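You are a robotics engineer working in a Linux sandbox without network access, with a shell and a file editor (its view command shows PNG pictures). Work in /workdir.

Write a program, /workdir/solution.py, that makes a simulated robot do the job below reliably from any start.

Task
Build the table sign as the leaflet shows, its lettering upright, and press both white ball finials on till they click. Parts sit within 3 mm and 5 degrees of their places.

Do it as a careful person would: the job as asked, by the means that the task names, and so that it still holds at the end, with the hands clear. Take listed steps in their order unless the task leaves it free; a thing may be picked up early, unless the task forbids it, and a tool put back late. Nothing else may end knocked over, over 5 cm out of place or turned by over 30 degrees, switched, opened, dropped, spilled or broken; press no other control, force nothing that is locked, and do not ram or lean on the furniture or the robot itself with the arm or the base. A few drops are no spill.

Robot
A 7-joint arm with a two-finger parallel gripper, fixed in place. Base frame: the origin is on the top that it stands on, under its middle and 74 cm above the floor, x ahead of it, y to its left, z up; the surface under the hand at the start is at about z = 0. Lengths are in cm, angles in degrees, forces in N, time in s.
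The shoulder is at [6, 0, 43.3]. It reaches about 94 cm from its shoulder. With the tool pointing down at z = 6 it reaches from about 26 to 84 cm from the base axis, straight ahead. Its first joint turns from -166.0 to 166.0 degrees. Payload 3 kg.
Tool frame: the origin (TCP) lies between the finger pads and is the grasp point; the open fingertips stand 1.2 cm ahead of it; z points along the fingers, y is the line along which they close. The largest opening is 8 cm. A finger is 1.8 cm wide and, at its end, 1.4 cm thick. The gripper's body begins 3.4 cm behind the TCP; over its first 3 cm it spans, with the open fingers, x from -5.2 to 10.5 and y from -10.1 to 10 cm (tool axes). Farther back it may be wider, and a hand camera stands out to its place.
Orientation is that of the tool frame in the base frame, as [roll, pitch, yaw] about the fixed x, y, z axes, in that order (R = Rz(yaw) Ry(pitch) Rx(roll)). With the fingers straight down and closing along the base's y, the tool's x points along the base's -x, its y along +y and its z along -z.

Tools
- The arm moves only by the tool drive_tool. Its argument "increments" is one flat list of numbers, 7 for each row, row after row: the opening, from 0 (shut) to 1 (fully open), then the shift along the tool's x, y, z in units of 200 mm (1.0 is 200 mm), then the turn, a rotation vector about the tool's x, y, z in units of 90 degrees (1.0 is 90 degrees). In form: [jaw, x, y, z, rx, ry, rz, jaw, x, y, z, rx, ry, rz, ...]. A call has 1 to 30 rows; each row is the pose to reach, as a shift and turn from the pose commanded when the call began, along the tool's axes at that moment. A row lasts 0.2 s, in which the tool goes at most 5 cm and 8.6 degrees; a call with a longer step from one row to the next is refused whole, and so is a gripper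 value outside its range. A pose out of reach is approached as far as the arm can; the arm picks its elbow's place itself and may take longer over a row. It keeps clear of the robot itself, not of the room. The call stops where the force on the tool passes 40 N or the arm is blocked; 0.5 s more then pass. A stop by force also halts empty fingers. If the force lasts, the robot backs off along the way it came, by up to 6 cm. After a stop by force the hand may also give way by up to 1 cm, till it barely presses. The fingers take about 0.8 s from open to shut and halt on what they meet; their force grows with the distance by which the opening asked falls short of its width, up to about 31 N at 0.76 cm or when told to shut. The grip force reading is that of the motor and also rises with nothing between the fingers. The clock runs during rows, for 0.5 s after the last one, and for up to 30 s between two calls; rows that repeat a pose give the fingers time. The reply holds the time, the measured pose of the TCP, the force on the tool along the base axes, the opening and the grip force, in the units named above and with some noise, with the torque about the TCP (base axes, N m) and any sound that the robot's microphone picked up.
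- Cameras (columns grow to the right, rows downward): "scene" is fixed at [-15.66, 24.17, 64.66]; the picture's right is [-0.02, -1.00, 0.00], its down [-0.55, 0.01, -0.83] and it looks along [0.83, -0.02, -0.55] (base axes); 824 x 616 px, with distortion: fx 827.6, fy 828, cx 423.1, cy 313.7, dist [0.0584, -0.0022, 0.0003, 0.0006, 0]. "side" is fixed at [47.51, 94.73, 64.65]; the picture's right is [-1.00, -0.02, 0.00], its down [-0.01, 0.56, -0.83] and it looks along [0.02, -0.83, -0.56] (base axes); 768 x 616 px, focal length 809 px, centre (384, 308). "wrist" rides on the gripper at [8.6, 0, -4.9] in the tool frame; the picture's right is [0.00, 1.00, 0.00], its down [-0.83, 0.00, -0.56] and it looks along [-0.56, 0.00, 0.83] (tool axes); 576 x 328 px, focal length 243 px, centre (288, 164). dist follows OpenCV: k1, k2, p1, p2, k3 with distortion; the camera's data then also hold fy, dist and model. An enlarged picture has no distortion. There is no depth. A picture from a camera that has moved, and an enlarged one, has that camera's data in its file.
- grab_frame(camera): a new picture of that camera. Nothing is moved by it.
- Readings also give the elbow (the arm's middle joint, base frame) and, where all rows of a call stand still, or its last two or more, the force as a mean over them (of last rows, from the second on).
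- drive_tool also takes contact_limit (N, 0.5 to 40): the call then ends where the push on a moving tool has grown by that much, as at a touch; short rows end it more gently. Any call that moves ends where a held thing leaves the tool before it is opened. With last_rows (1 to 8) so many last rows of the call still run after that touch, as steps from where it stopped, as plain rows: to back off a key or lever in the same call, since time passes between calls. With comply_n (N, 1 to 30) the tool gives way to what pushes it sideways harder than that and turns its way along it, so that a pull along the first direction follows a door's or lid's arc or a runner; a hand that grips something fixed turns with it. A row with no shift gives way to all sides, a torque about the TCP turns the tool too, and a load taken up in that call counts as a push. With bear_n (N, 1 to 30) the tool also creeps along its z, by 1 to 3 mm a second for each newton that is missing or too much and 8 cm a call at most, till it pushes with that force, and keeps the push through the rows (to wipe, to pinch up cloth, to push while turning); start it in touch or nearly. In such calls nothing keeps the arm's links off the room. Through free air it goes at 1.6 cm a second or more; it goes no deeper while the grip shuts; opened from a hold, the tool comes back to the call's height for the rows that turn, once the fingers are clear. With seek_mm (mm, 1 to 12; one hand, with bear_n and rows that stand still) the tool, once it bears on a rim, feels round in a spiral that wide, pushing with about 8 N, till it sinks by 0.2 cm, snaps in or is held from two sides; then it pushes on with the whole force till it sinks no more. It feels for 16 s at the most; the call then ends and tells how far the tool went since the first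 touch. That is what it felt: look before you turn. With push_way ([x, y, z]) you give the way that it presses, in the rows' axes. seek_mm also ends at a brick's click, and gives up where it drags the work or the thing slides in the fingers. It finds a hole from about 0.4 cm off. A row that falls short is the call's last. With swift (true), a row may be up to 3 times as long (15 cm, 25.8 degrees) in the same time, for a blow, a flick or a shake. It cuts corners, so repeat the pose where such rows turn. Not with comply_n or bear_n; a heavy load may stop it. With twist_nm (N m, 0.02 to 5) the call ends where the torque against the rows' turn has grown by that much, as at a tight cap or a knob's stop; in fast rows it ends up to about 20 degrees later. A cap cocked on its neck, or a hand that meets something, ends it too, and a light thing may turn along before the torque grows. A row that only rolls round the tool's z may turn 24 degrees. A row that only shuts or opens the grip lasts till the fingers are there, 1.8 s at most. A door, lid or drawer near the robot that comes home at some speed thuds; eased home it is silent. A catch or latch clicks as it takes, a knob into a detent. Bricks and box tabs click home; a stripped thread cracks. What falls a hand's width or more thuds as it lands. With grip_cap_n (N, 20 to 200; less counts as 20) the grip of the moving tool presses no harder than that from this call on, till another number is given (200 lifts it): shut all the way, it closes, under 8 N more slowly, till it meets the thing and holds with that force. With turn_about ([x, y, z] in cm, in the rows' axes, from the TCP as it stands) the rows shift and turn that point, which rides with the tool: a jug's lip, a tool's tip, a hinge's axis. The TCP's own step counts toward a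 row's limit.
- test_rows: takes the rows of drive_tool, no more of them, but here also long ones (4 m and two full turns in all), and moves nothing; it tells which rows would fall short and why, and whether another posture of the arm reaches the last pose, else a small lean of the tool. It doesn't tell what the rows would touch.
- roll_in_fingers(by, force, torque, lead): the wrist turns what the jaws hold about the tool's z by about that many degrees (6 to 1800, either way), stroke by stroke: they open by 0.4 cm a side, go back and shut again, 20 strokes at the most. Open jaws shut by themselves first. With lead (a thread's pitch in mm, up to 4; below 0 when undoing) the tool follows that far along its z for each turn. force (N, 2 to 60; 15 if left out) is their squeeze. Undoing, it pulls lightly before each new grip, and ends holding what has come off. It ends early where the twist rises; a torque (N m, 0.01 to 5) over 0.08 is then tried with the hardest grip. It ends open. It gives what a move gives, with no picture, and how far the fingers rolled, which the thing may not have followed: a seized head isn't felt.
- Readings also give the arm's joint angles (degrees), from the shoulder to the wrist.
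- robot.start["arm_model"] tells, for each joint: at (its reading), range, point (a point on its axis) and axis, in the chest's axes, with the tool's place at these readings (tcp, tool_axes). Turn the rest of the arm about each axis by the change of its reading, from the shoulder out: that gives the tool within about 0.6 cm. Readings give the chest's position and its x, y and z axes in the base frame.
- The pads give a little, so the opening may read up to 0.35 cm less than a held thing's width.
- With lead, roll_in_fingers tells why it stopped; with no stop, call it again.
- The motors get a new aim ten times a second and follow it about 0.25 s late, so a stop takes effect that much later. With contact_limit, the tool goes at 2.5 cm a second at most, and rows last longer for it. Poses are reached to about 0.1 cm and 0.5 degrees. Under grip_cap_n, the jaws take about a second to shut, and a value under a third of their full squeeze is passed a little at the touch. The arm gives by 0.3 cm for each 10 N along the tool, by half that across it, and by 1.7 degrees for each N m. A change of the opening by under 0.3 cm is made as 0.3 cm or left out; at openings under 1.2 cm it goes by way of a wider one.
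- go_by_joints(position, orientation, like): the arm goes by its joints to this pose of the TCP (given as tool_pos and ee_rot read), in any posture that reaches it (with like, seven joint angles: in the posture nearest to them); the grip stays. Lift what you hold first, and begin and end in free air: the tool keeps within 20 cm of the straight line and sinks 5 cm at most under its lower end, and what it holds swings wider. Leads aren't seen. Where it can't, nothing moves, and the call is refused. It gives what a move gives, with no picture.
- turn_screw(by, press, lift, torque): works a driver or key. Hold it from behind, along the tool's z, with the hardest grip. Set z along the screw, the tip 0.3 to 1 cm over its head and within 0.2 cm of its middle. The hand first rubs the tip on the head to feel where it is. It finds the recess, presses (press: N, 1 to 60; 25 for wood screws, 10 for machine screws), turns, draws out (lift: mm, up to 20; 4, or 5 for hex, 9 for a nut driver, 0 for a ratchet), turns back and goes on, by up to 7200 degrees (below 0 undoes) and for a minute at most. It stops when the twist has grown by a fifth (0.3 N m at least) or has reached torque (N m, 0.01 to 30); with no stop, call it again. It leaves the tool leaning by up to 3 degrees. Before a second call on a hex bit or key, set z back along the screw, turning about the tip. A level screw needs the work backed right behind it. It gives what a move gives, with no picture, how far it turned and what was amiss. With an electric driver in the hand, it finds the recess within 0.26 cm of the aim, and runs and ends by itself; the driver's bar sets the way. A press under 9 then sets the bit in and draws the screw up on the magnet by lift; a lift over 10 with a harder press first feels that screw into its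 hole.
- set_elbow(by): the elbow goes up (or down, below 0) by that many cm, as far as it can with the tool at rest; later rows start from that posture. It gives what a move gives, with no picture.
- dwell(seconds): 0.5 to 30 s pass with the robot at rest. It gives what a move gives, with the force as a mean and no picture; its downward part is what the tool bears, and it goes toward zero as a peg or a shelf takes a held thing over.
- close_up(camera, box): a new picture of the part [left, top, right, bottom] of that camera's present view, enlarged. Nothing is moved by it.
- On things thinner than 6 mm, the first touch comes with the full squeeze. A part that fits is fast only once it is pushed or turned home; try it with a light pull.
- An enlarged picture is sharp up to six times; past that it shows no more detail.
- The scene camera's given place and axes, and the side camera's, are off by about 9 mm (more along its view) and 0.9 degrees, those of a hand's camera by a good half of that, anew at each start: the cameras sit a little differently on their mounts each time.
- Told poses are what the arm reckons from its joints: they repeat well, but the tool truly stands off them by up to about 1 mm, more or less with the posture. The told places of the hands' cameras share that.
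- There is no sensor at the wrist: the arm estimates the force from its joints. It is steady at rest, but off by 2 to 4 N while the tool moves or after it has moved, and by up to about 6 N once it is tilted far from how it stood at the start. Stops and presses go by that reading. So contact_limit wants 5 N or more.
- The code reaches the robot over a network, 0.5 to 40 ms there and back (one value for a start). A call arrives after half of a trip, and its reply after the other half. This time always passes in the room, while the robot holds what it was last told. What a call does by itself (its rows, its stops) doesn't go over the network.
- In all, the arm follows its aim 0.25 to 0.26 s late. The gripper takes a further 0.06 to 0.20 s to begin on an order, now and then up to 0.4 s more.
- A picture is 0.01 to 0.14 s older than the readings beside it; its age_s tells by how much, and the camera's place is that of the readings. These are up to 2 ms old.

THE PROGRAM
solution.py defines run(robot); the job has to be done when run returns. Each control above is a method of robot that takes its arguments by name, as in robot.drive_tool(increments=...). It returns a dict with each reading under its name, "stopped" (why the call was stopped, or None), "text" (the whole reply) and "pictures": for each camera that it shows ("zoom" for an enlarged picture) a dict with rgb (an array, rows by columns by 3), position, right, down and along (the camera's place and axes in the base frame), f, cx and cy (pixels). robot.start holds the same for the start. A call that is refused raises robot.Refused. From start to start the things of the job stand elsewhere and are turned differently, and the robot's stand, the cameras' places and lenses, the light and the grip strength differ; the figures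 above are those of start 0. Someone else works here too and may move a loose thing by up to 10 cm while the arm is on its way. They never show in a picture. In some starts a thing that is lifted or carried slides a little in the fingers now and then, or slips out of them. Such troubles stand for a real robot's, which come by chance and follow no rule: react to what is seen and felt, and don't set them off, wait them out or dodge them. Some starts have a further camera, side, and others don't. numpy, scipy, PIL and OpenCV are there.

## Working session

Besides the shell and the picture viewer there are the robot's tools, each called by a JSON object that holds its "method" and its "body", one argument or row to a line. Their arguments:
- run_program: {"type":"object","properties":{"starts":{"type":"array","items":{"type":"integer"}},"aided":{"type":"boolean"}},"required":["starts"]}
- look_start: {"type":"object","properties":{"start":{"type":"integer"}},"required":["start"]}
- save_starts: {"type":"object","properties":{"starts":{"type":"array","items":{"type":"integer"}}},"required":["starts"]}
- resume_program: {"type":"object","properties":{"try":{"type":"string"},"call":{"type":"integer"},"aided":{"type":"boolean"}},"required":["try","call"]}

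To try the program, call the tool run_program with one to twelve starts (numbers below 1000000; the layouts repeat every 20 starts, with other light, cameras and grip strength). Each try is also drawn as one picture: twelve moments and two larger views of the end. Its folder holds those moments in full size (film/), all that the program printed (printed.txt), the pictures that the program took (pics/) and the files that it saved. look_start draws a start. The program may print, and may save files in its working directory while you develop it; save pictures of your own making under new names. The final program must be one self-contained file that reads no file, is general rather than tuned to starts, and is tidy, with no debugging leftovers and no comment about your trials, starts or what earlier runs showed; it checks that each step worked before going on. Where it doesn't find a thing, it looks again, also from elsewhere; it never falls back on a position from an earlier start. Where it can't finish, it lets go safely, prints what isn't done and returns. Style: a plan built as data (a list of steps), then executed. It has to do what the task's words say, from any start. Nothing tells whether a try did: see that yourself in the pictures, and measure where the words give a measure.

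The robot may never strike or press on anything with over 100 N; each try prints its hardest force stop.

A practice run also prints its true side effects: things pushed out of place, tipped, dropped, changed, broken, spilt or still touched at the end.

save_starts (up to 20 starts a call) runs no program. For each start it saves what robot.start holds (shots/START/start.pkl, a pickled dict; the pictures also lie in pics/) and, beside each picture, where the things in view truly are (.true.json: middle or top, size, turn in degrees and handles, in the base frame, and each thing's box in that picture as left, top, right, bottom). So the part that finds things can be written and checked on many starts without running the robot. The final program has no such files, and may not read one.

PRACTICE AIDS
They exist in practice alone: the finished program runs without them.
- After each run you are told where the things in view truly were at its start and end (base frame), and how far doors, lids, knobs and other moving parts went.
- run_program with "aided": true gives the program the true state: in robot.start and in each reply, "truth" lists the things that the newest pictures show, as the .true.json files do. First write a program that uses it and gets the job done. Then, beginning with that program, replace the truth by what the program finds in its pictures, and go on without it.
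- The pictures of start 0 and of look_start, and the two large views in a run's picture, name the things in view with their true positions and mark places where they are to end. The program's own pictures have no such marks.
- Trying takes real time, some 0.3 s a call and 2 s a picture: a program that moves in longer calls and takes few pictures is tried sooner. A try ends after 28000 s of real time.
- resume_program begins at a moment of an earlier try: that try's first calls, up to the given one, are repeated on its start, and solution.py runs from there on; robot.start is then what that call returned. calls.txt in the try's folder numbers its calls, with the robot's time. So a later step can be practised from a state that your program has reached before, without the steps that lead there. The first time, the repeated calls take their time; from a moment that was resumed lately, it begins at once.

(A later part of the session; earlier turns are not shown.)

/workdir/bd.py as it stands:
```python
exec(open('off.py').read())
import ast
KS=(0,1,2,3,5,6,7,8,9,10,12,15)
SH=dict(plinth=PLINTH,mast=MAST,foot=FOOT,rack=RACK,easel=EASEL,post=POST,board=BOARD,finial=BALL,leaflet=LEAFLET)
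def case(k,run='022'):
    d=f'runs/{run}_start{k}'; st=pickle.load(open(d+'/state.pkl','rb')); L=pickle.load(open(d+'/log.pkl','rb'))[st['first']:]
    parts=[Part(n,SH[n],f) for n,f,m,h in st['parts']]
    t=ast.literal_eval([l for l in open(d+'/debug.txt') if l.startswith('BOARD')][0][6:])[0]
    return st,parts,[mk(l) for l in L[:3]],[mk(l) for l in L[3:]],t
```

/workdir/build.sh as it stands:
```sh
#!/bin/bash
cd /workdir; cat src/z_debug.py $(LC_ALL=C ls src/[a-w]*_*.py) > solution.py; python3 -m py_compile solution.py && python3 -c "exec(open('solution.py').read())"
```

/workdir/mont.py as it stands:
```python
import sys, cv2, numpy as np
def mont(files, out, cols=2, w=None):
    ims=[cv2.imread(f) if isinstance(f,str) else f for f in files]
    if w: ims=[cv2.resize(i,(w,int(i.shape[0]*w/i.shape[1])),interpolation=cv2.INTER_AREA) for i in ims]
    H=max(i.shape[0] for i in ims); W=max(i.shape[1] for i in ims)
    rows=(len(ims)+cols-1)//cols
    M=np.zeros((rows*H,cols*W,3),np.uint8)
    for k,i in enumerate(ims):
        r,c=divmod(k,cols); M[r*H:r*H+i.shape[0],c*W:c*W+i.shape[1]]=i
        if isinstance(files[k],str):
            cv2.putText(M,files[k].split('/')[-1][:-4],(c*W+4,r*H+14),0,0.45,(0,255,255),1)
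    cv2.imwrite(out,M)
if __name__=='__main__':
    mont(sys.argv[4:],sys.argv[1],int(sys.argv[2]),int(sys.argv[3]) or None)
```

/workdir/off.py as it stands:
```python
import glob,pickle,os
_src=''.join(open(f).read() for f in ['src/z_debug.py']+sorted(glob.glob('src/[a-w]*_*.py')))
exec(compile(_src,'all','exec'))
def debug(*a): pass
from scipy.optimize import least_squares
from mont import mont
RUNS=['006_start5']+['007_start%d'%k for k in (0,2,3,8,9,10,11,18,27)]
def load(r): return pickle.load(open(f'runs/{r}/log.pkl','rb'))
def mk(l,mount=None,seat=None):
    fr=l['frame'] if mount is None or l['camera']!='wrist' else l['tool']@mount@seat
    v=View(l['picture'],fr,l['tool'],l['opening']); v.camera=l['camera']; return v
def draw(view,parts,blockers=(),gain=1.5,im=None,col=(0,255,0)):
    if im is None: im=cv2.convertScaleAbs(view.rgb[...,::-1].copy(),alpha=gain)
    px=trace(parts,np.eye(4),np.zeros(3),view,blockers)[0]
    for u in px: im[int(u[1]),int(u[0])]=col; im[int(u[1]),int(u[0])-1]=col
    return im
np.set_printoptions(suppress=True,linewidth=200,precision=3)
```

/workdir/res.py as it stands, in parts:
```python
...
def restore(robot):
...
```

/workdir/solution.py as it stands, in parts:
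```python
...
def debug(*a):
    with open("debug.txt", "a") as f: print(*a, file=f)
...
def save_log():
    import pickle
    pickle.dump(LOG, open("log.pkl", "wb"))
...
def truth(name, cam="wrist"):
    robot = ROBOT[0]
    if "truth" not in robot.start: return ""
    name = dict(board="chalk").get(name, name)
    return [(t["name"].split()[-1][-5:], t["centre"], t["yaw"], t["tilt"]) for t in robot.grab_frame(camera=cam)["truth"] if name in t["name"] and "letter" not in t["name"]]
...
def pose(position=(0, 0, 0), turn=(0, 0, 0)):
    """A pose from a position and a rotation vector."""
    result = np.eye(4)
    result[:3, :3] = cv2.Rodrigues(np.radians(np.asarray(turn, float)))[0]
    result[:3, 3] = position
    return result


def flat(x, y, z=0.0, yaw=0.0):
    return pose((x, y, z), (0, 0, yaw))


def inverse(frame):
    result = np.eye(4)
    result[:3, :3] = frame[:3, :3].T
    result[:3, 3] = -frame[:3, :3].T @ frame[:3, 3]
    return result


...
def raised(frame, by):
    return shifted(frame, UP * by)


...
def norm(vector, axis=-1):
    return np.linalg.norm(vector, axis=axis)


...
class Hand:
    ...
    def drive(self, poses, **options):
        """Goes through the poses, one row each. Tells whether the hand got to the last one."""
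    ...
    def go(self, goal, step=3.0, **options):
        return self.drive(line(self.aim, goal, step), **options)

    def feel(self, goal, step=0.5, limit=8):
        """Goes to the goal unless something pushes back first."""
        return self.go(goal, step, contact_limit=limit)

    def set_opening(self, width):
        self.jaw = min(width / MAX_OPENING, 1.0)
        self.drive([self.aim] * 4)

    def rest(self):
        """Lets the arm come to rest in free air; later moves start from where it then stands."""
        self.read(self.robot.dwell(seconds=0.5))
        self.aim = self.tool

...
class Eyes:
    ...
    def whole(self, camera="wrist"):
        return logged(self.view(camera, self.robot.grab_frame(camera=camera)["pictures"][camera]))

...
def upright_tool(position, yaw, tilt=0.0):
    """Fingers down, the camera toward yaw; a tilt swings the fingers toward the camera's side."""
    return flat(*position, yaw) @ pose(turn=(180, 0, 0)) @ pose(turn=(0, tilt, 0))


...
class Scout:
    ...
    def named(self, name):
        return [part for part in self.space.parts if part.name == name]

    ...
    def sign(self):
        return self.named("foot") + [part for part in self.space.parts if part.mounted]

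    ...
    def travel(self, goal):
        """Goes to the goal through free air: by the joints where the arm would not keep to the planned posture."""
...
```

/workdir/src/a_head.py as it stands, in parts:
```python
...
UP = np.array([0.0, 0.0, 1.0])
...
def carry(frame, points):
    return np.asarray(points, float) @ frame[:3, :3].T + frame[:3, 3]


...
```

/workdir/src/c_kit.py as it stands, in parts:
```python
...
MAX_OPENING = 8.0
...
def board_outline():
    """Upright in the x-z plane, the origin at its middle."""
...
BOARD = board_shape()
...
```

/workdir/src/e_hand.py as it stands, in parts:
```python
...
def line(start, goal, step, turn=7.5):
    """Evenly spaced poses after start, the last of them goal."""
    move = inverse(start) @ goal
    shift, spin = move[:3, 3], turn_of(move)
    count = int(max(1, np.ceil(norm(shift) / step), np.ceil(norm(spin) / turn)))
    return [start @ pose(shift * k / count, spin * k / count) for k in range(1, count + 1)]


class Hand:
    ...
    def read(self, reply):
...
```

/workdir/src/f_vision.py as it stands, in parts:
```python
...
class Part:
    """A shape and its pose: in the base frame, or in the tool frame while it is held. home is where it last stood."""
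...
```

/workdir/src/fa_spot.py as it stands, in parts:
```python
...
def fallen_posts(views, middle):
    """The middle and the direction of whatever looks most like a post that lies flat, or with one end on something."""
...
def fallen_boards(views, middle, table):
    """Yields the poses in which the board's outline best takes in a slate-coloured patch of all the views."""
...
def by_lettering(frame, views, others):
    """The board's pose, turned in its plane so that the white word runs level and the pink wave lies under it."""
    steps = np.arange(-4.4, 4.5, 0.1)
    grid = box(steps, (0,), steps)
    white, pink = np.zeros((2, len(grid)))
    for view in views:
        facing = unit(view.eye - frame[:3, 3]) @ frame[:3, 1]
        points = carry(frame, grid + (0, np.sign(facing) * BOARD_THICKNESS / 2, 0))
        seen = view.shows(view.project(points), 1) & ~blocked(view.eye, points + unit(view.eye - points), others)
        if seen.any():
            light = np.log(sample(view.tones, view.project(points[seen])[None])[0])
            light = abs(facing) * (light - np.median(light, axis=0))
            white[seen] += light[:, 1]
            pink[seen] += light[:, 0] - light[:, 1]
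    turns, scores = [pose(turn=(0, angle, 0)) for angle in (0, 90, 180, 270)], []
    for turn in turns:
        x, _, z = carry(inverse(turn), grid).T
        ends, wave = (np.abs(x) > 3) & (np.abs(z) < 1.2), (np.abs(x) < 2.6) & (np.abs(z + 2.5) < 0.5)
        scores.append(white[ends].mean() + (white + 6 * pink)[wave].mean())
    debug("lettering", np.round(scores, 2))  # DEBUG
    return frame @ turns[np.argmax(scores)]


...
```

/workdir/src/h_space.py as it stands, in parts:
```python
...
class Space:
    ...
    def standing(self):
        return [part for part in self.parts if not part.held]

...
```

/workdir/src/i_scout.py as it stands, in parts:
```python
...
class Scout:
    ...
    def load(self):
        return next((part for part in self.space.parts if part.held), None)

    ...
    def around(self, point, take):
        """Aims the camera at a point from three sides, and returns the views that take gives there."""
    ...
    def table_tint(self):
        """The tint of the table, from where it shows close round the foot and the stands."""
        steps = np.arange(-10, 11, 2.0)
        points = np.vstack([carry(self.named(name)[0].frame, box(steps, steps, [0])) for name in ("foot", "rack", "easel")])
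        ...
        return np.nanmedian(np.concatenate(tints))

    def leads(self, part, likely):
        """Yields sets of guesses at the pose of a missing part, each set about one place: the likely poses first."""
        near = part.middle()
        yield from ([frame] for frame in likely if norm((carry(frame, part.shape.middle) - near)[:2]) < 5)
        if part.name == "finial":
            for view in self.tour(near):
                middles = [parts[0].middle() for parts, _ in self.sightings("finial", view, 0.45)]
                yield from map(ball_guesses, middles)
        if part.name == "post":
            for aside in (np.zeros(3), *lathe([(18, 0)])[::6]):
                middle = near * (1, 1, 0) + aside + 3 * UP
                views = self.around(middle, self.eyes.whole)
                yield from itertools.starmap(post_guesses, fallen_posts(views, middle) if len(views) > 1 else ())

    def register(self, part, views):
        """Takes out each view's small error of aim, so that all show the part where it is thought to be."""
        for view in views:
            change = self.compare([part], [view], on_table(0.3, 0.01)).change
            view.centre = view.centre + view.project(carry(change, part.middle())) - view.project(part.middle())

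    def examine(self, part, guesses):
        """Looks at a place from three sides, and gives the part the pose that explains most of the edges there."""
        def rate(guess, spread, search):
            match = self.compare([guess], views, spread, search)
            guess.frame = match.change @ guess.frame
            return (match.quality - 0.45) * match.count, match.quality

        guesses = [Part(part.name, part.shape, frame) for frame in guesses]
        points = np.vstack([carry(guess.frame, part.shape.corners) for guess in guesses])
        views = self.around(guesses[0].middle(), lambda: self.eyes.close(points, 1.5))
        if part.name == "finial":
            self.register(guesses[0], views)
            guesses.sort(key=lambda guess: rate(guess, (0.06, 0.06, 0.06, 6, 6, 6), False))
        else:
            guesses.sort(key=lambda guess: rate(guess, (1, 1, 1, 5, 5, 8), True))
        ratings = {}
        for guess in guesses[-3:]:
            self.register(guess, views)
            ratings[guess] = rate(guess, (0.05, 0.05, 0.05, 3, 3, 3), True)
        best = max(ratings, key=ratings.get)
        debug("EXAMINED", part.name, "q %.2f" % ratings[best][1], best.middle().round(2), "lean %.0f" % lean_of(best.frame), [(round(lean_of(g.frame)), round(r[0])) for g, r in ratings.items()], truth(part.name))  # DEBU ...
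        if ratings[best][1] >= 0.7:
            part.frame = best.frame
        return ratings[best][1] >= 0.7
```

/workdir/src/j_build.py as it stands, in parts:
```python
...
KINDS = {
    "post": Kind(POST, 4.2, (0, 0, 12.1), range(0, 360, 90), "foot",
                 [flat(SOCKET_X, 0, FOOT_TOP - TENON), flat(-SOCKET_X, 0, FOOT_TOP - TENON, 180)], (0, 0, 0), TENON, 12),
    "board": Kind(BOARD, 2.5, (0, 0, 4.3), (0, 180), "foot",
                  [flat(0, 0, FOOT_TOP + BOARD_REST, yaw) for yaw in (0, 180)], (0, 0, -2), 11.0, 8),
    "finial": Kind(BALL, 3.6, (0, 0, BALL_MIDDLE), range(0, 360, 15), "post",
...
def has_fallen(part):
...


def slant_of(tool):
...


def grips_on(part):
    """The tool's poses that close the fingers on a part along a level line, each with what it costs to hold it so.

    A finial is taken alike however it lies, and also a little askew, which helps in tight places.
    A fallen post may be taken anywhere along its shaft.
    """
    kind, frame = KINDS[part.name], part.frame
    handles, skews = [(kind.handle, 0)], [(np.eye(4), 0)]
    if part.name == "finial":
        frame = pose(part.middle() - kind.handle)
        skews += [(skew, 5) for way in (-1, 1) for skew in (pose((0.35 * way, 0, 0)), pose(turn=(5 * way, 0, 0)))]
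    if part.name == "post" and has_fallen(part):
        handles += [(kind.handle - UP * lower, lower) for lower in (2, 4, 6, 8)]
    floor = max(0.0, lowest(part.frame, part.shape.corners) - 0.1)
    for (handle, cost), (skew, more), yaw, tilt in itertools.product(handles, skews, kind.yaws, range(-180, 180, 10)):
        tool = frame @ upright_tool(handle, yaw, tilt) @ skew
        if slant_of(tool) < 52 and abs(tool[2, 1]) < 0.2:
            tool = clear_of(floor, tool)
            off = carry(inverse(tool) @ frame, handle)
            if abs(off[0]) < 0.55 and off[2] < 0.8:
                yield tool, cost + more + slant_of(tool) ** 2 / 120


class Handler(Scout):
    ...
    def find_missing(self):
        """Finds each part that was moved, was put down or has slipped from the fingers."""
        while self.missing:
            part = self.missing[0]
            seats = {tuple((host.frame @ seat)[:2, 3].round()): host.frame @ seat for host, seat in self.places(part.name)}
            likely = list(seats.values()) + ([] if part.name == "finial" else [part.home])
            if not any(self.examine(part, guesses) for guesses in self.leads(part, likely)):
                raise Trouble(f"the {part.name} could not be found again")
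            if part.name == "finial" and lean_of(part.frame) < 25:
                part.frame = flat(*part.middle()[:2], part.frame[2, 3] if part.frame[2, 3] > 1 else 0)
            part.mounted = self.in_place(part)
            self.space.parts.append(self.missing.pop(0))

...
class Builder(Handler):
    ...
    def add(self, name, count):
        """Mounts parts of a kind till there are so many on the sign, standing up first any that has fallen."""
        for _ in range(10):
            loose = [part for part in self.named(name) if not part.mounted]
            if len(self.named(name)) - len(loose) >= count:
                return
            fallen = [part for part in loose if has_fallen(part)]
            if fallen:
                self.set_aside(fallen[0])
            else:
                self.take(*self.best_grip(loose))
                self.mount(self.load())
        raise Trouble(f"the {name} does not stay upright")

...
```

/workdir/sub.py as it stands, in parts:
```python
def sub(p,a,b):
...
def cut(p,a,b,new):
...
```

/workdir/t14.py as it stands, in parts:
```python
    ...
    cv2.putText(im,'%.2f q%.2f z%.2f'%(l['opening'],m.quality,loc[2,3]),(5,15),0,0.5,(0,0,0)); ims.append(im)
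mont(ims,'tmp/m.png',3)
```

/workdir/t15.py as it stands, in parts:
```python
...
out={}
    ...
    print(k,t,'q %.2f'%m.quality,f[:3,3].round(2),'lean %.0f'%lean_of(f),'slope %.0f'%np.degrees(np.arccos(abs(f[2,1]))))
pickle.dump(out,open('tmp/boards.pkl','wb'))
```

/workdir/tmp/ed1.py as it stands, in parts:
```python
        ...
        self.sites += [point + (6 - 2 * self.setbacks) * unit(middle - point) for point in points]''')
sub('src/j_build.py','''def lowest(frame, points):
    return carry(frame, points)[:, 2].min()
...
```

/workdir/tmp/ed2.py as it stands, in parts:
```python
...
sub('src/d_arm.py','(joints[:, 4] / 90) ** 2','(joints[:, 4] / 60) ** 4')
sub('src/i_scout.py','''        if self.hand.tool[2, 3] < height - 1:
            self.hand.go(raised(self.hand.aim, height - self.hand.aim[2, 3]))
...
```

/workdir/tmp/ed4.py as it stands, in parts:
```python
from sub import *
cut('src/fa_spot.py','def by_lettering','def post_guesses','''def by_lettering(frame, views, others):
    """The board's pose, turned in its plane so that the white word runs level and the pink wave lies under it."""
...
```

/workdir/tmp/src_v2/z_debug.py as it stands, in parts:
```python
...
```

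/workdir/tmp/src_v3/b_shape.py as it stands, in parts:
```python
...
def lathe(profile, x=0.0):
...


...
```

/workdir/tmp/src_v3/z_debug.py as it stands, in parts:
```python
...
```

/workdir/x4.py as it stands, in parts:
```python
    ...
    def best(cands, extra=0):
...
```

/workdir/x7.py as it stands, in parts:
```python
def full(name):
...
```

```bash
cd /workdir; cat > tmp/top.py <<'EOF'
exec(open('bd.py').read())
B=pickle.load(open('tmp/boards.pkl','rb'))
ims=[]
for k in KS:
    st,parts,W,C,t=case(k)
    im=np.full((400,400,3),255,np.uint8)
    c=np.mean([p.frame[:2,3] for p in parts if p.name in('foot','rack','easel')],0)
    P=lambda q:np.round(np.c_[200-(q[:,1]-c[1])*4,200-(q[:,0]-c[0])*4]).astype(np.int32)
    for p in parts+[Part('board',BOARD,B[k])]:
        col=dict(board=(0,0,0),foot=(0,128,255),rack=(0,160,0),easel=(255,0,0),finial=(0,0,255)).get(p.name,(150,150,150))
        if p.name=='board':
            cv2.polylines(im,[P(carry(p.frame,board_outline()))],True,col,1); cv2.line(im,*map(tuple,P(carry(p.frame,[(0,0,0),(0,0,6.5)])).tolist()),col,1); continue
        for s in p.shape.solids:
            cv2.polylines(im,[cv2.convexHull(P(carry(p.frame,s)))],True,col,1)
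    for r in (30,60,80): cv2.circle(im,tuple(P(np.array([[6.,0]]))[0].tolist()),r*4,(220,200,200),1)
    cv2.putText(im,f'{k} slope {np.degrees(np.arccos(abs(B[k][2,1]))):.0f} z {B[k][2,3]:.1f}',(5,15),0,0.5,(0,0,0))
    ims.append(im)
cv2.imwrite('tmp/m.png',np.vstack([np.hstack(ims[i:i+4]) for i in range(0,12,4)]))
EOF
python3 tmp/top.py
```

```text
(no output)
```

View /workdir/tmp/m.png

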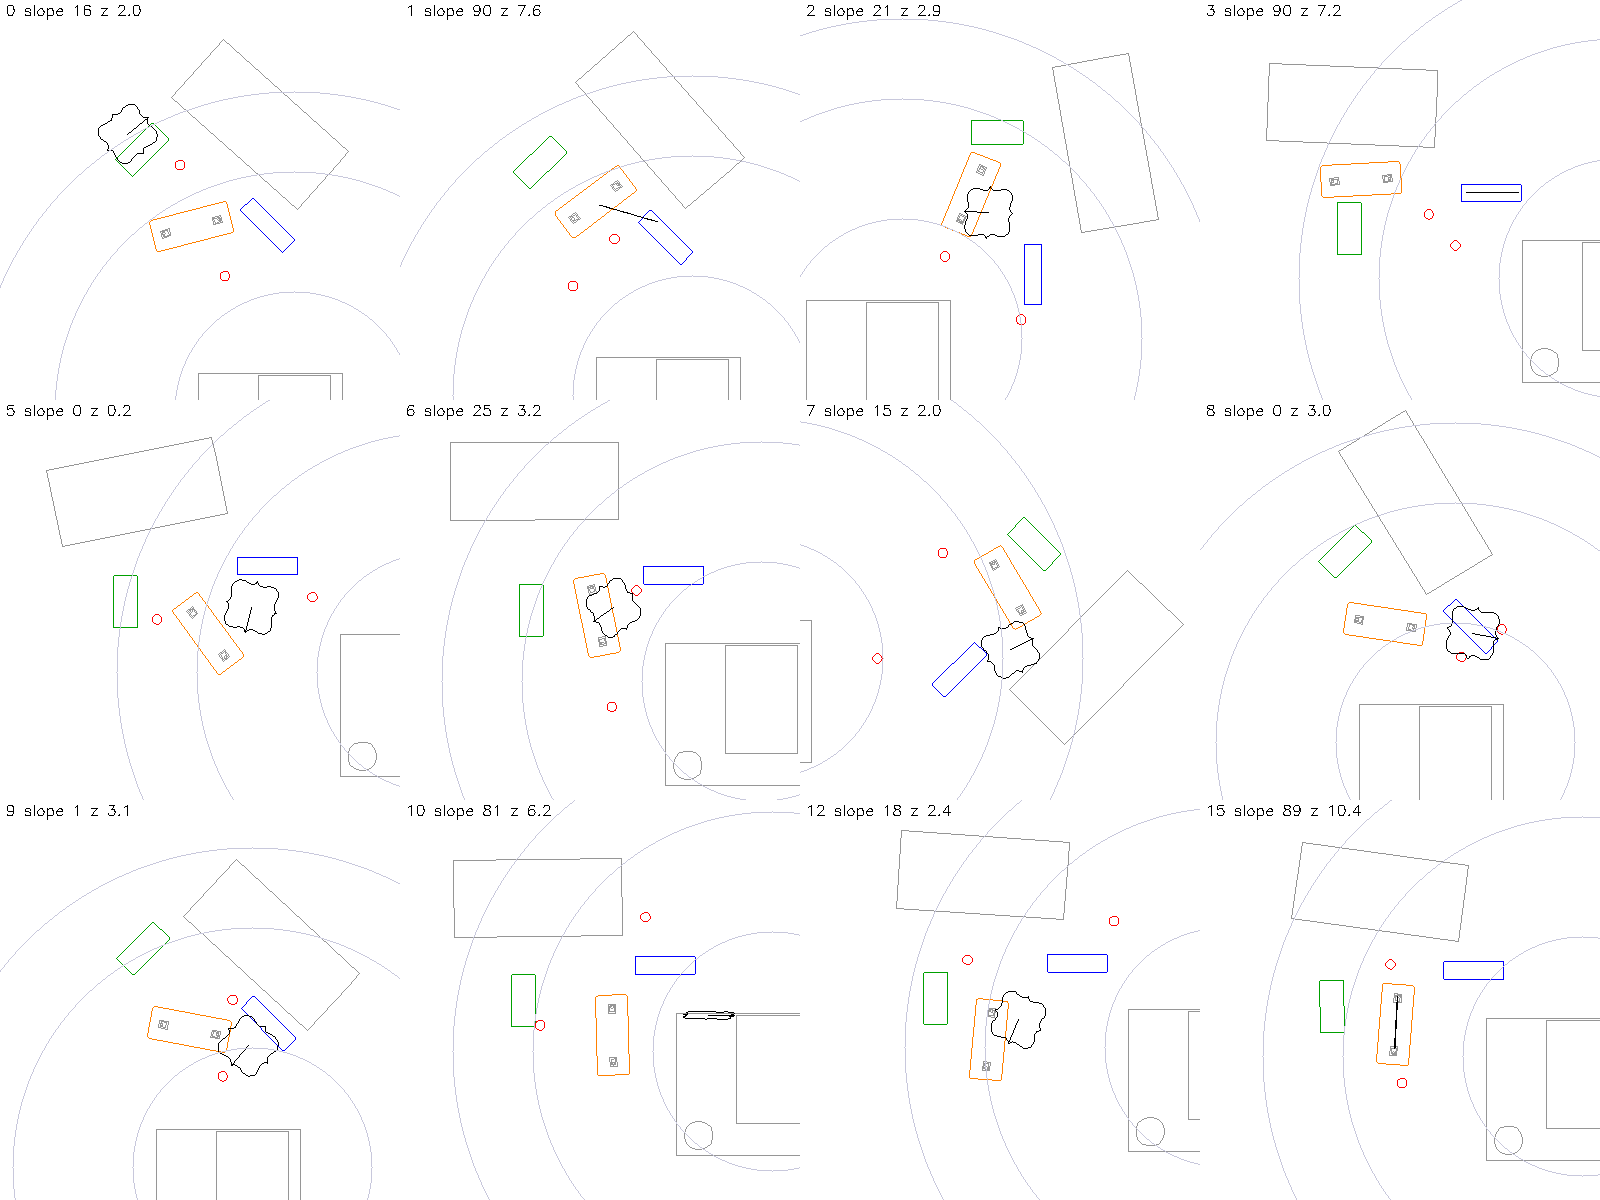

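```bash
cd /workdir; cat off.py; cat sub.py; python3 t15.py 2>&1 | grep -v "board lead"
```

```text
import glob,pickle,os
_src=''.join(open(f).read() for f in ['src/z_debug.py']+sorted(glob.glob('src/[a-w]*_*.py')))
exec(compile(_src,'all','exec'))
def debug(*a): pass
from scipy.optimize import least_squares
from mont import mont
RUNS=['006_start5']+['007_start%d'%k for k in (0,2,3,8,9,10,11,18,27)]
def load(r): return pickle.load(open(f'runs/{r}/log.pkl','rb'))
def mk(l,mount=None,seat=None):
    fr=l['frame'] if mount is None or l['camera']!='wrist' else l['tool']@mount@seat
    v=View(l['picture'],fr,l['tool'],l['opening']); v.camera=l['camera']; return v
def draw(view,parts,blockers=(),gain=1.5,im=None,col=(0,255,0)):
    if im is None: im=cv2.convertScaleAbs(view.rgb[...,::-1].copy(),alpha=gain)
    px=trace(parts,np.eye(4),np.zeros(3),view,blockers)[0]
    for u in px: im[int(u[1]),int(u[0])]=col; im[int(u[1]),int(u[0])-1]=col
    return im
np.set_printoptions(suppress=True,linewidth=200,precision=3)
def sub(p,a,b):
    s=open(p).read(); assert s.count(a)==1,(p,a,s.count(a)); open(p,'w').write(s.replace(a,b))
def cut(p,a,b,new):
    s=open(p).read(); i=s.index(a); j=len(s) if b is None else s.index(b,i); open(p,'w').write(s[:i]+new+s[j:])
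     lettering [0.61 0.44 1.83 0.77]
0 ('board', [75.5, 41.6, 2.0], 38.0, 88) q 0.81 [75.45 41.65  2.04] lean 88 slope 16
     lettering [0.34 0.34 0.34 1.04]
1 ('board', [51.5, 16.1, 7.7], -106.0, 44) q 0.72 [51.47 16.04  7.64] lean 44 slope 90
     lettering [0.56 0.47 0.25 1.61]
2 ('board', [37.6, -21.4, 2.7], 175.0, 70) q 0.80 [ 37.5  -21.45   2.87] lean 70 slope 21
     lettering [1.12 0.28 0.36 0.22]
3 ('board', [27.5, 31.6, 7.2], -90.0, 0) q 0.89 [27.43 31.58  7.17] lean 0 slope 90
     lettering [0.74 0.57 0.42 1.63]
5 ('board', [22.3, 46.1, 0.2], -103.0, 90) q 0.86 [22.29 46.16  0.22] lean 90 slope 0
     lettering [0.56 0.61 0.42 1.72]
6 ('board', [24.3, 36.9, 3.2], -148.0, 67) q 0.61 [24.34 37.06  3.19] lean 67 slope 25
     lettering [1.62 0.58 0.54 0.46]
7 ('board', [8.2, -61.9, 2.1], -152.0, 84) q 0.80 [  8.16 -61.86   2.03] lean 84 slope 15
     lettering [0.62 0.52 1.78 0.75]
8 ('board', [33.2, -4.4, 3.2], 168.0, 90) q 0.74 [33.23 -4.38  3.01] lean 90 slope 0
     lettering [1.85 0.76 0.66 0.43]
9 ('board', [36.4, 1.1, 3.3], -131.0, 90) q 0.60 [36.4   1.12  3.07] lean 89 slope 1
     lettering [0.15 0.19 0.16 0.16]
10 ('board', [15.1, 15.9, 6.4], 89.0, 169) q 0.85 [15.07 16.02  6.21] lean 169 slope 81
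     lettering [1.52 0.59 0.55 0.39]
12 ('board', [13.2, 51.6, 2.4], -114.0, 84) q 0.50 [12.94 51.43  2.43] lean 84 slope 18
     lettering [0.29 0.23 0.3  1.12]
15 ('board', [14.5, 46.6, 10.3], 177.0, 4) q 0.91 [14.44 46.62 10.38] lean 4 slope 89
```

```bash
cd /workdir; cat > y5.py <<'EOF'

def run(robot):
    b = restore(robot); hand = b.hand
    board = Part("board", BOARD, np.array(%s))
    b.space.parts.append(board); b.missing = []
    easel = b.named("easel")[0].frame
    if carry(inverse(easel), board.frame[:3, 3])[1] < 0: easel = easel @ flat(0, 0, 0, 180)
    tip = carry(inverse(easel) @ board.frame, (0, 0, 6.48))
    wall = easel @ flat(tip[0], 2.225)
    def tool_at(r, h, yaw, lean=4):
        spin = pose(turn=(-lean, 0, 0)) @ upright_tool((0, 0, 0), yaw)
        side = np.sign(spin[1, 1])
        return wall @ pose((0, r, h)) @ spin @ pose((0, -4 * side, -1.2))
    costs = [b.space.costs([[tool_at(r, h, yaw) for r, h in ((15, 6), (15, 0.3), (9, 9), (4, 9))]], 8, board)[0] for yaw in (0, 180)]
    yaw = (0, 180)[int(np.argmin(costs))]
    debug("costs", costs, "tip", tip, [tool_at(15, 0, yaw)[:3, 3].round(2)])
    hand.set_opening(8)
    r = tip[1] - 2.225 + 1.0
    b.travel(tool_at(r, 6, yaw))
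    hand.go(tool_at(r, 1, yaw)); hand.rest()
    hand.feel(tool_at(r, -0.5, yaw), 0.1, 5); hand.rest()
    def where():
        return carry(inverse(wall) @ hand.tool, (0, 4 * np.sign((inverse(wall) @ hand.tool)[1, 1]), 1.2))
    h = where()[2] + 0.08
    debug("table", where())
    hand.go(tool_at(r, h, yaw)); hand.rest()
    hand.feel(tool_at(11, h, yaw), 0.2, 8); hand.rest()
    R = where()[1]
    debug("wall", where(), truth("board"))
    b.eyes.whole()
    for a, c in ((0, 12), (12, 30), (30, 45)):
        way = hand.aim[:3, :3].T @ -wall[:3, 1]
        ok = hand.drive([tool_at(R * np.cos(p), h + R * np.sin(p), yaw) for p in np.radians(np.linspace(a, c, 10)[1:])], bear_n=8, push_way=way.tolist())
        debug("arc", c, ok, where(), norm(where()[1:]), truth("board"))
        b.eyes.whole()
    hand.rest()
    for r, z in ((7, 8.8), (5.5, 9.2), (4.2, 9.5)):
        hand.feel(tool_at(r, z, yaw), 0.3, 12); hand.rest()
        debug("on", where(), truth("board")); b.eyes.whole()
    hand.set_opening(0); hand.rest()
    debug("shut", hand.opening, truth("board")); b.eyes.whole()
    hand.go(raised(hand.aim, 5), 1); hand.rest()
    debug("up", hand.opening, truth("board")); b.eyes.whole()
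    save_log()
EOF
python3 - <<'EOF'
import pickle
B=pickle.load(open('/workdir/tmp/boards.pkl','rb'))
open('/workdir/tmp/y.py','w').write(open('/workdir/y5.py').read()%B[5].tolist())
EOF
python3 res.py 022_start5 tmp/y.py; python3 -c "import ast;ast.parse(open('/workdir/solution.py').read())"
```

```text
(no output)
```

{"method": "resume_program", "body": {
  "try": "022_start5",
  "call": 175,
  "aided": true
}}

```text
start 5: the program ran to its end; ended at 311 s after 65 calls; force stops 0; side effects: none; picture: runs/027_start5/film.png
truly, at the start (base frame, cm): terrazzo sign foot middle [15.5, 56.9, 1.6], turned -144.0 degrees; grooved post middle [20.3, 77.5, 8.0], turned 0.0 degrees; grooved post middle [26.7, 77.5, 8.0], turned 0.0 degrees; treats chalkboard middle [32.5, 42.0, 7.2], turned -90.0 degrees; white ball finial middle [19.1, 69.6, 1.1], turned 70.0 degrees; white ball finial middle [24.7, 30.8, 1.1], turned -38.0 degrees; yellow letter block middle [18.5, 19.5, 1.5], turned 0.0 degrees
truly, at the end (base frame, cm): terrazzo sign foot middle [15.5, 56.9, 1.6], turned -144.0 degrees; grooved post middle [20.9, 60.8, 8.7], turned 36.0 degrees; grooved post middle [10.2, 53.0, 8.7], turned -144.0 degrees; treats chalkboard middle [23.1, 45.8, 0.2], turned -104.0 degrees; white ball finial middle [19.1, 69.6, 1.1], turned 70.0 degrees; white ball finial middle [24.7, 30.8, 1.1], turned -38.0 degrees; pink letter block middle [25.3, 19.0, 1.5], turned -90.0 degrees; yellow letter block middle [18.5, 19.5, 1.5], turned 0.0 degrees; leaflet middle [50.9, 74.6, 13.3], turned -79.0 degrees; red letter block middle [25.7, 13.0, 1.5], turned 90.0 degrees
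```

```bash
cd /workdir; grep -A100 "^costs" runs/027_start5/debug.txt | cut -c1-260 | tail -45; cat lv.py
```

```text
costs [np.float64(10.054567653607572), np.float64(10.055847402079607)] tip [ 5.55584063 16.56197547  0.20342289] [array([19.23, 47.66,  1.48])]
   t 262.5 p [29.85, 29.57, 42.09] F [0.9, 0.0, -0.4] w 8.0 q [55, -23, -3, 142, -4, 70, -11] 
route level 20 lack -0.3 gap 0.9 [[74.0, 35.0, -1.0, 133.0, -18.0, 10.0, -179.0]]
   t 268.4 p [22.58, 45.27, 25.75] F [0.5, -1.1, -1.2] w 8.0 q [69, 6, 1, 140, -9, 35, -152] 
   t 270.4 p [18.99, 47.65, 21.42] F [1.8, -1.7, 0.2] w 8.0 q [72, 13, 3, 139, -11, 27, -186] 
   t 271.4 p [18.94, 47.6, 21.43] F [1.8, -1.6, 0.7] w 8.0 q [72, 13, 3, 139, -11, 27, -186] 
   t 273.1 p [18.9, 47.68, 7.44] F [-0.1, 0.0, -0.6] w 8.0 q [76, 36, -2, 134, -13, 10, -182] 
   t 274.2 p [18.89, 47.66, 7.43] F [0.0, 0.0, -0.4] w 8.0 q [76, 36, -2, 134, -13, 10, -182] 
   t 274.9 p [18.9, 47.68, 7.44] F [-0.1, -0.2, -0.6] w 8.0 q [77, 36, -3, 134, -13, 10, -182] 
   t 276.0 p [18.89, 47.67, 7.43] F [-0.2, -0.1, -0.6] w 8.0 q [77, 36, -3, 134, -13, 10, -182] 
   t 276.9 p [18.9, 47.64, 2.56] F [1.3, -1.2, 1.1] w 8.0 q [77, 44, -3, 129, -15, 6, -181] 
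   t 277.9 p [18.88, 47.61, 2.56] F [1.0, -0.9, 0.7] w 8.0 q [77, 44, -3, 130, -15, 6, -181] 
   t 280.9 p [18.94, 47.75, 1.59] F [0.1, -1.1, -0.2] w 8.0 q [77, 46, -3, 128, -15, 5, -180] ["stopped in row 12: the force on the tool changed by as much as was asked; the commanded pose now lies on the row's line, as far along as the tool got"]
   t 281.9 p [18.89, 47.66, 1.58] F [0.6, -1.5, -0.6] w 8.0 q [77, 46, -3, 128, -15, 5, -180] 
table [5.08985664e-03 1.53450477e+01 1.08745314e-01]
   t 282.6 p [18.86, 47.65, 1.68] F [0.0, -0.5, -1.1] w 8.0 q [78, 45, -4, 129, -15, 5, -180] 
   t 283.7 p [18.89, 47.66, 1.68] F [-0.1, -0.6, -1.0] w 8.0 q [78, 45, -4, 129, -15, 5, -180] 
   t 287.3 p [21.13, 47.64, 1.7] F [-0.9, -1.8, -0.5] w 8.0 q [74, 46, -3, 128, -17, 6, -182] ["stopped in row 15: the force on the tool changed by as much as was asked; the commanded pose now lies on the row's line, as far along as the tool got"]
   t 288.3 p [21.13, 47.65, 1.7] F [-1.3, -1.6, -0.8] w 8.0 q [74, 46, -3, 128, -17, 6, -182] 
wall [-0.01893601 13.09989334  0.21514512] [('board', [23.4, 46.0, 0.2], -106.0, 90)]
   t 290.8 p [21.42, 47.7, 4.43] F [-7.0, -0.2, 1.4] w 8.0 q [72, 41, -2, 130, -17, 9, -182] 
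arc 12 True [ 0.02350762 12.81507543  2.95880329] 13.152211802945475 [('board', [23.5, 46.0, 1.6], -106.0, 78)]
   t 293.2 p [23.35, 47.69, 8.29] F [0.8, -1.9, -1.1] w 8.0 q [69, 35, 0, 131, -18, 13, -184] 
arc 30 True [ 0.02816585 10.87489184  6.79156991] 12.82141545833047 [('board', [23.1, 45.8, 0.2], -104.0, 90)]
   t 295.6 p [28.31, 47.68, 10.93] F [0.1, -2.1, -0.7] w 8.0 q [61, 32, 2, 130, -18, 17, -190] 
arc 45 False [0.02524614 5.91495033 9.43168148] 11.132980419116976 [('board', [23.1, 45.8, 0.2], -104.0, 90)]
   t 296.8 p [28.33, 47.68, 10.93] F [0.1, -2.2, -0.7] w 8.0 q [61, 33, 2, 130, -18, 17, -190] 
   t 298.3 p [27.28, 47.69, 10.29] F [0.6, -1.4, -0.2] w 8.0 q [62, 33, 3, 130, -18, 16, -188] 
   t 299.3 p [27.28, 47.68, 10.29] F [0.5, -1.3, -0.1] w 8.0 q [62, 33, 3, 130, -18, 16, -188] 
on [0.03246261 6.95523382 8.81891289] [('board', [23.1, 45.8, 0.2], -104.0, 90)]
   t 301.2 p [28.68, 47.63, 10.68] F [0.5, -1.1, 0.7] w 8.0 q [60, 33, 3, 130, -18, 16, -190] 
   t 302.2 p [28.66, 47.63, 10.68] F [0.5, -1.0, 0.7] w 8.0 q [60, 33, 3, 130, -18, 16, -190] 
on [-6.43639564e-03  5.57007177e+00  9.19533114e+00] [('board', [23.1, 45.8, 0.2], -104.0, 90)]
   t 303.8 p [30.01, 47.65, 10.99] F [-0.2, -1.7, -0.8] w 8.0 q [59, 33, 3, 128, -18, 18, -191] 
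   t 304.9 p [30.0, 47.64, 10.99] F [-0.1, -1.6, -0.7] w 8.0 q [59, 33, 3, 128, -18, 18, -191] 
on [-0.01376838  4.2249285   9.4917153 ] [('board', [23.1, 45.8, 0.2], -104.0, 90)]
   t 307.1 p [30.03, 47.68, 10.99] F [1.1, -0.1, -0.2] w 0.0 q [59, 33, 3, 128, -18, 18, -191] 
   t 308.1 p [30.03, 47.68, 10.99] F [1.1, -0.1, -0.1] w 0.0 q [59, 33, 3, 128, -18, 18, -191] 
shut 0.0 [('board', [23.1, 45.8, 0.2], -104.0, 90)]
   t 310.0 p [30.03, 47.63, 15.97] F [-0.6, -1.1, -1.1] w 0.0 q [58, 26, 5, 130, -15, 23, -194] 
   t 311.0 p [30.05, 47.64, 15.96] F [-0.5, -1.2, -1.2] w 0.0 q [58, 26, 5, 130, -15, 23, -194] 
up 0.0 [('board', [23.1, 45.8, 0.2], -104.0, 90)]
import sys,pickle,cv2,numpy as np
from mont import mont
L=pickle.load(open(f'runs/{sys.argv[1]}/log.pkl','rb'))
idx=eval(sys.argv[2]); 
mont([cv2.convertScaleAbs(L[i]['picture']['rgb'][...,::-1].copy(),alpha=1.3) for i in idx],'tmp/m.png',int(sys.argv[3]) if len(sys.argv)>3 else 2,int(sys.argv[4]) if len(sys.argv)>4 else None)
print(len(L))
```

```bash
cd /workdir; cat > tmp/ed3.py <<'EOF'
from sub import *
sub('src/fa_spot.py','''        scores.append(white[ends].mean() + (white + 6 * pink)[wave].mean())''','''        scores.append(white[ends].mean() + (white + 6 * pink)[wave].mean() + 0.15 * (frame @ turn)[2, 2])''')
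cut('src/i_scout.py','''        if part.name == "post":
            for aside in''','''    def register(''','''        else:
            for aside in (np.zeros(3), *lathe([(18, 0)])[::6]):
                middle = near * (1, 1, 0) + aside + 3 * UP
                views = self.around(middle, self.eyes.whole)
                if len(views) > 1 and part.name == "post":
                    yield from itertools.starmap(post_guesses, fallen_posts(views, middle))
                elif len(views) > 1:
                    yield from ([frame] for frame in fallen_boards(views, middle, self.table_tint()))

''')
sub('src/i_scout.py','''        if ratings[best][1] >= 0.7:
            part.frame = best.frame
        return ratings[best][1] >= 0.7''','''        found = ratings[best][1] >= (0.55 if part.name == "board" else 0.7)
        if found:
            part.frame = by_lettering(best.frame, views, self.space.standing()) if part.name == "board" else best.frame
        return found''')
sub('src/j_build.py','''            part = self.missing[0]
''','''            part = self.missing[0]
            self.hand.set_opening(MAX_OPENING if part.name == "board" else KINDS[part.name].opening)
''')
sub('src/j_build.py','''            fallen = [part for part in loose if has_fallen(part)]
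''','''            fallen = [part for part in loose if has_fallen(part) and name != "board"]
''')
sub('src/j_build.py','''        if slant_of(tool) < 52 and abs(tool[2, 1]) < 0.2:''','''        if slant_of(tool) < 52 and (abs(tool[2, 1]) < 0.2 or part.name == "board"):''')
EOF
cp -r src tmp/src_v4; PYTHONPATH=. python3 tmp/ed3.py; ./build.sh; python3 -c "import solution"; cat ev.py chk.py
```

```text
import sys,glob,re,ast,numpy as np
for d in sorted(glob.glob(f'runs/{sys.argv[1]}_start*')):
    print('##',d[5:])
    last=None
    for l in open(d+'/debug.txt'):
        if l.startswith('=====') and '[(' in l:
            T=ast.literal_eval(l[l.index('[('):]); step=l[6:l.index('[(')]
            if last:
                for t in T:
                    same=[u for u in last if u[0]==t[0]]
                    if same and t[1][2]<3 and min(np.linalg.norm(np.subtract(t[1],u[1])) for u in same)>0.25 and len(same)>=sum(u[0]==t[0] for u in T): print('  moved before',step,t,same)
            last=T
        m=re.match(r"fit \['(\w+)'\] held q ([\d.]+) \[(.*?)\] \[(.*?)\]",l)
        if m:
            dd=np.array(m[3].split(),float); t=np.array(m[4].split(),float)
            if abs(dd).max()>0.25 or abs(t).max()>1.5 or float(m[2])<0.68: print('  ',l.strip()[:110])
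        if l.startswith(('LOST','TROUBLE','NOT SEEN')): print('  ',l.strip()[:int(sys.argv[2]) if len(sys.argv)>2 else 90])
        if 'left the tool' in l or 'thud' in l or 'out of reach' in l or 'passe' in l: print('  ',l.strip()[:200])
import sys,glob,ast,numpy as np
for d in sorted(glob.glob(f'runs/{sys.argv[1]}_start*')):
    ls=[l for l in open(d+'/debug.txt') if l.startswith('=====') and '[(' in l]
    l=ls[-1]; T=ast.literal_eval(l[l.index('[('):])
    f=[t for t in T if t[0]=='foot'][0]; P=[t for t in T if t[0]=='post']
    a=np.radians(f[2]); R=np.array([[np.cos(a),np.sin(a)],[-np.sin(a),np.cos(a)]])
    out=[]
    for t in T:
        if t[0] in('post','board','inial'):
            p=R@(np.subtract(t[1],f[1])[:2]); x=dict(post=6.65,board=0,inial=7.15)[t[0]]*np.sign(p[0]); z=dict(post=8.7,board=9.2,inial=16.1)[t[0]]
            out.append('%s%+d(%.2f %.2f %.1f t%d)'%(t[0][0],np.sign(x),p[0]-x,p[1],t[1][2]-z,t[3]))
    print(d[5:],l[6:14],*out)
```

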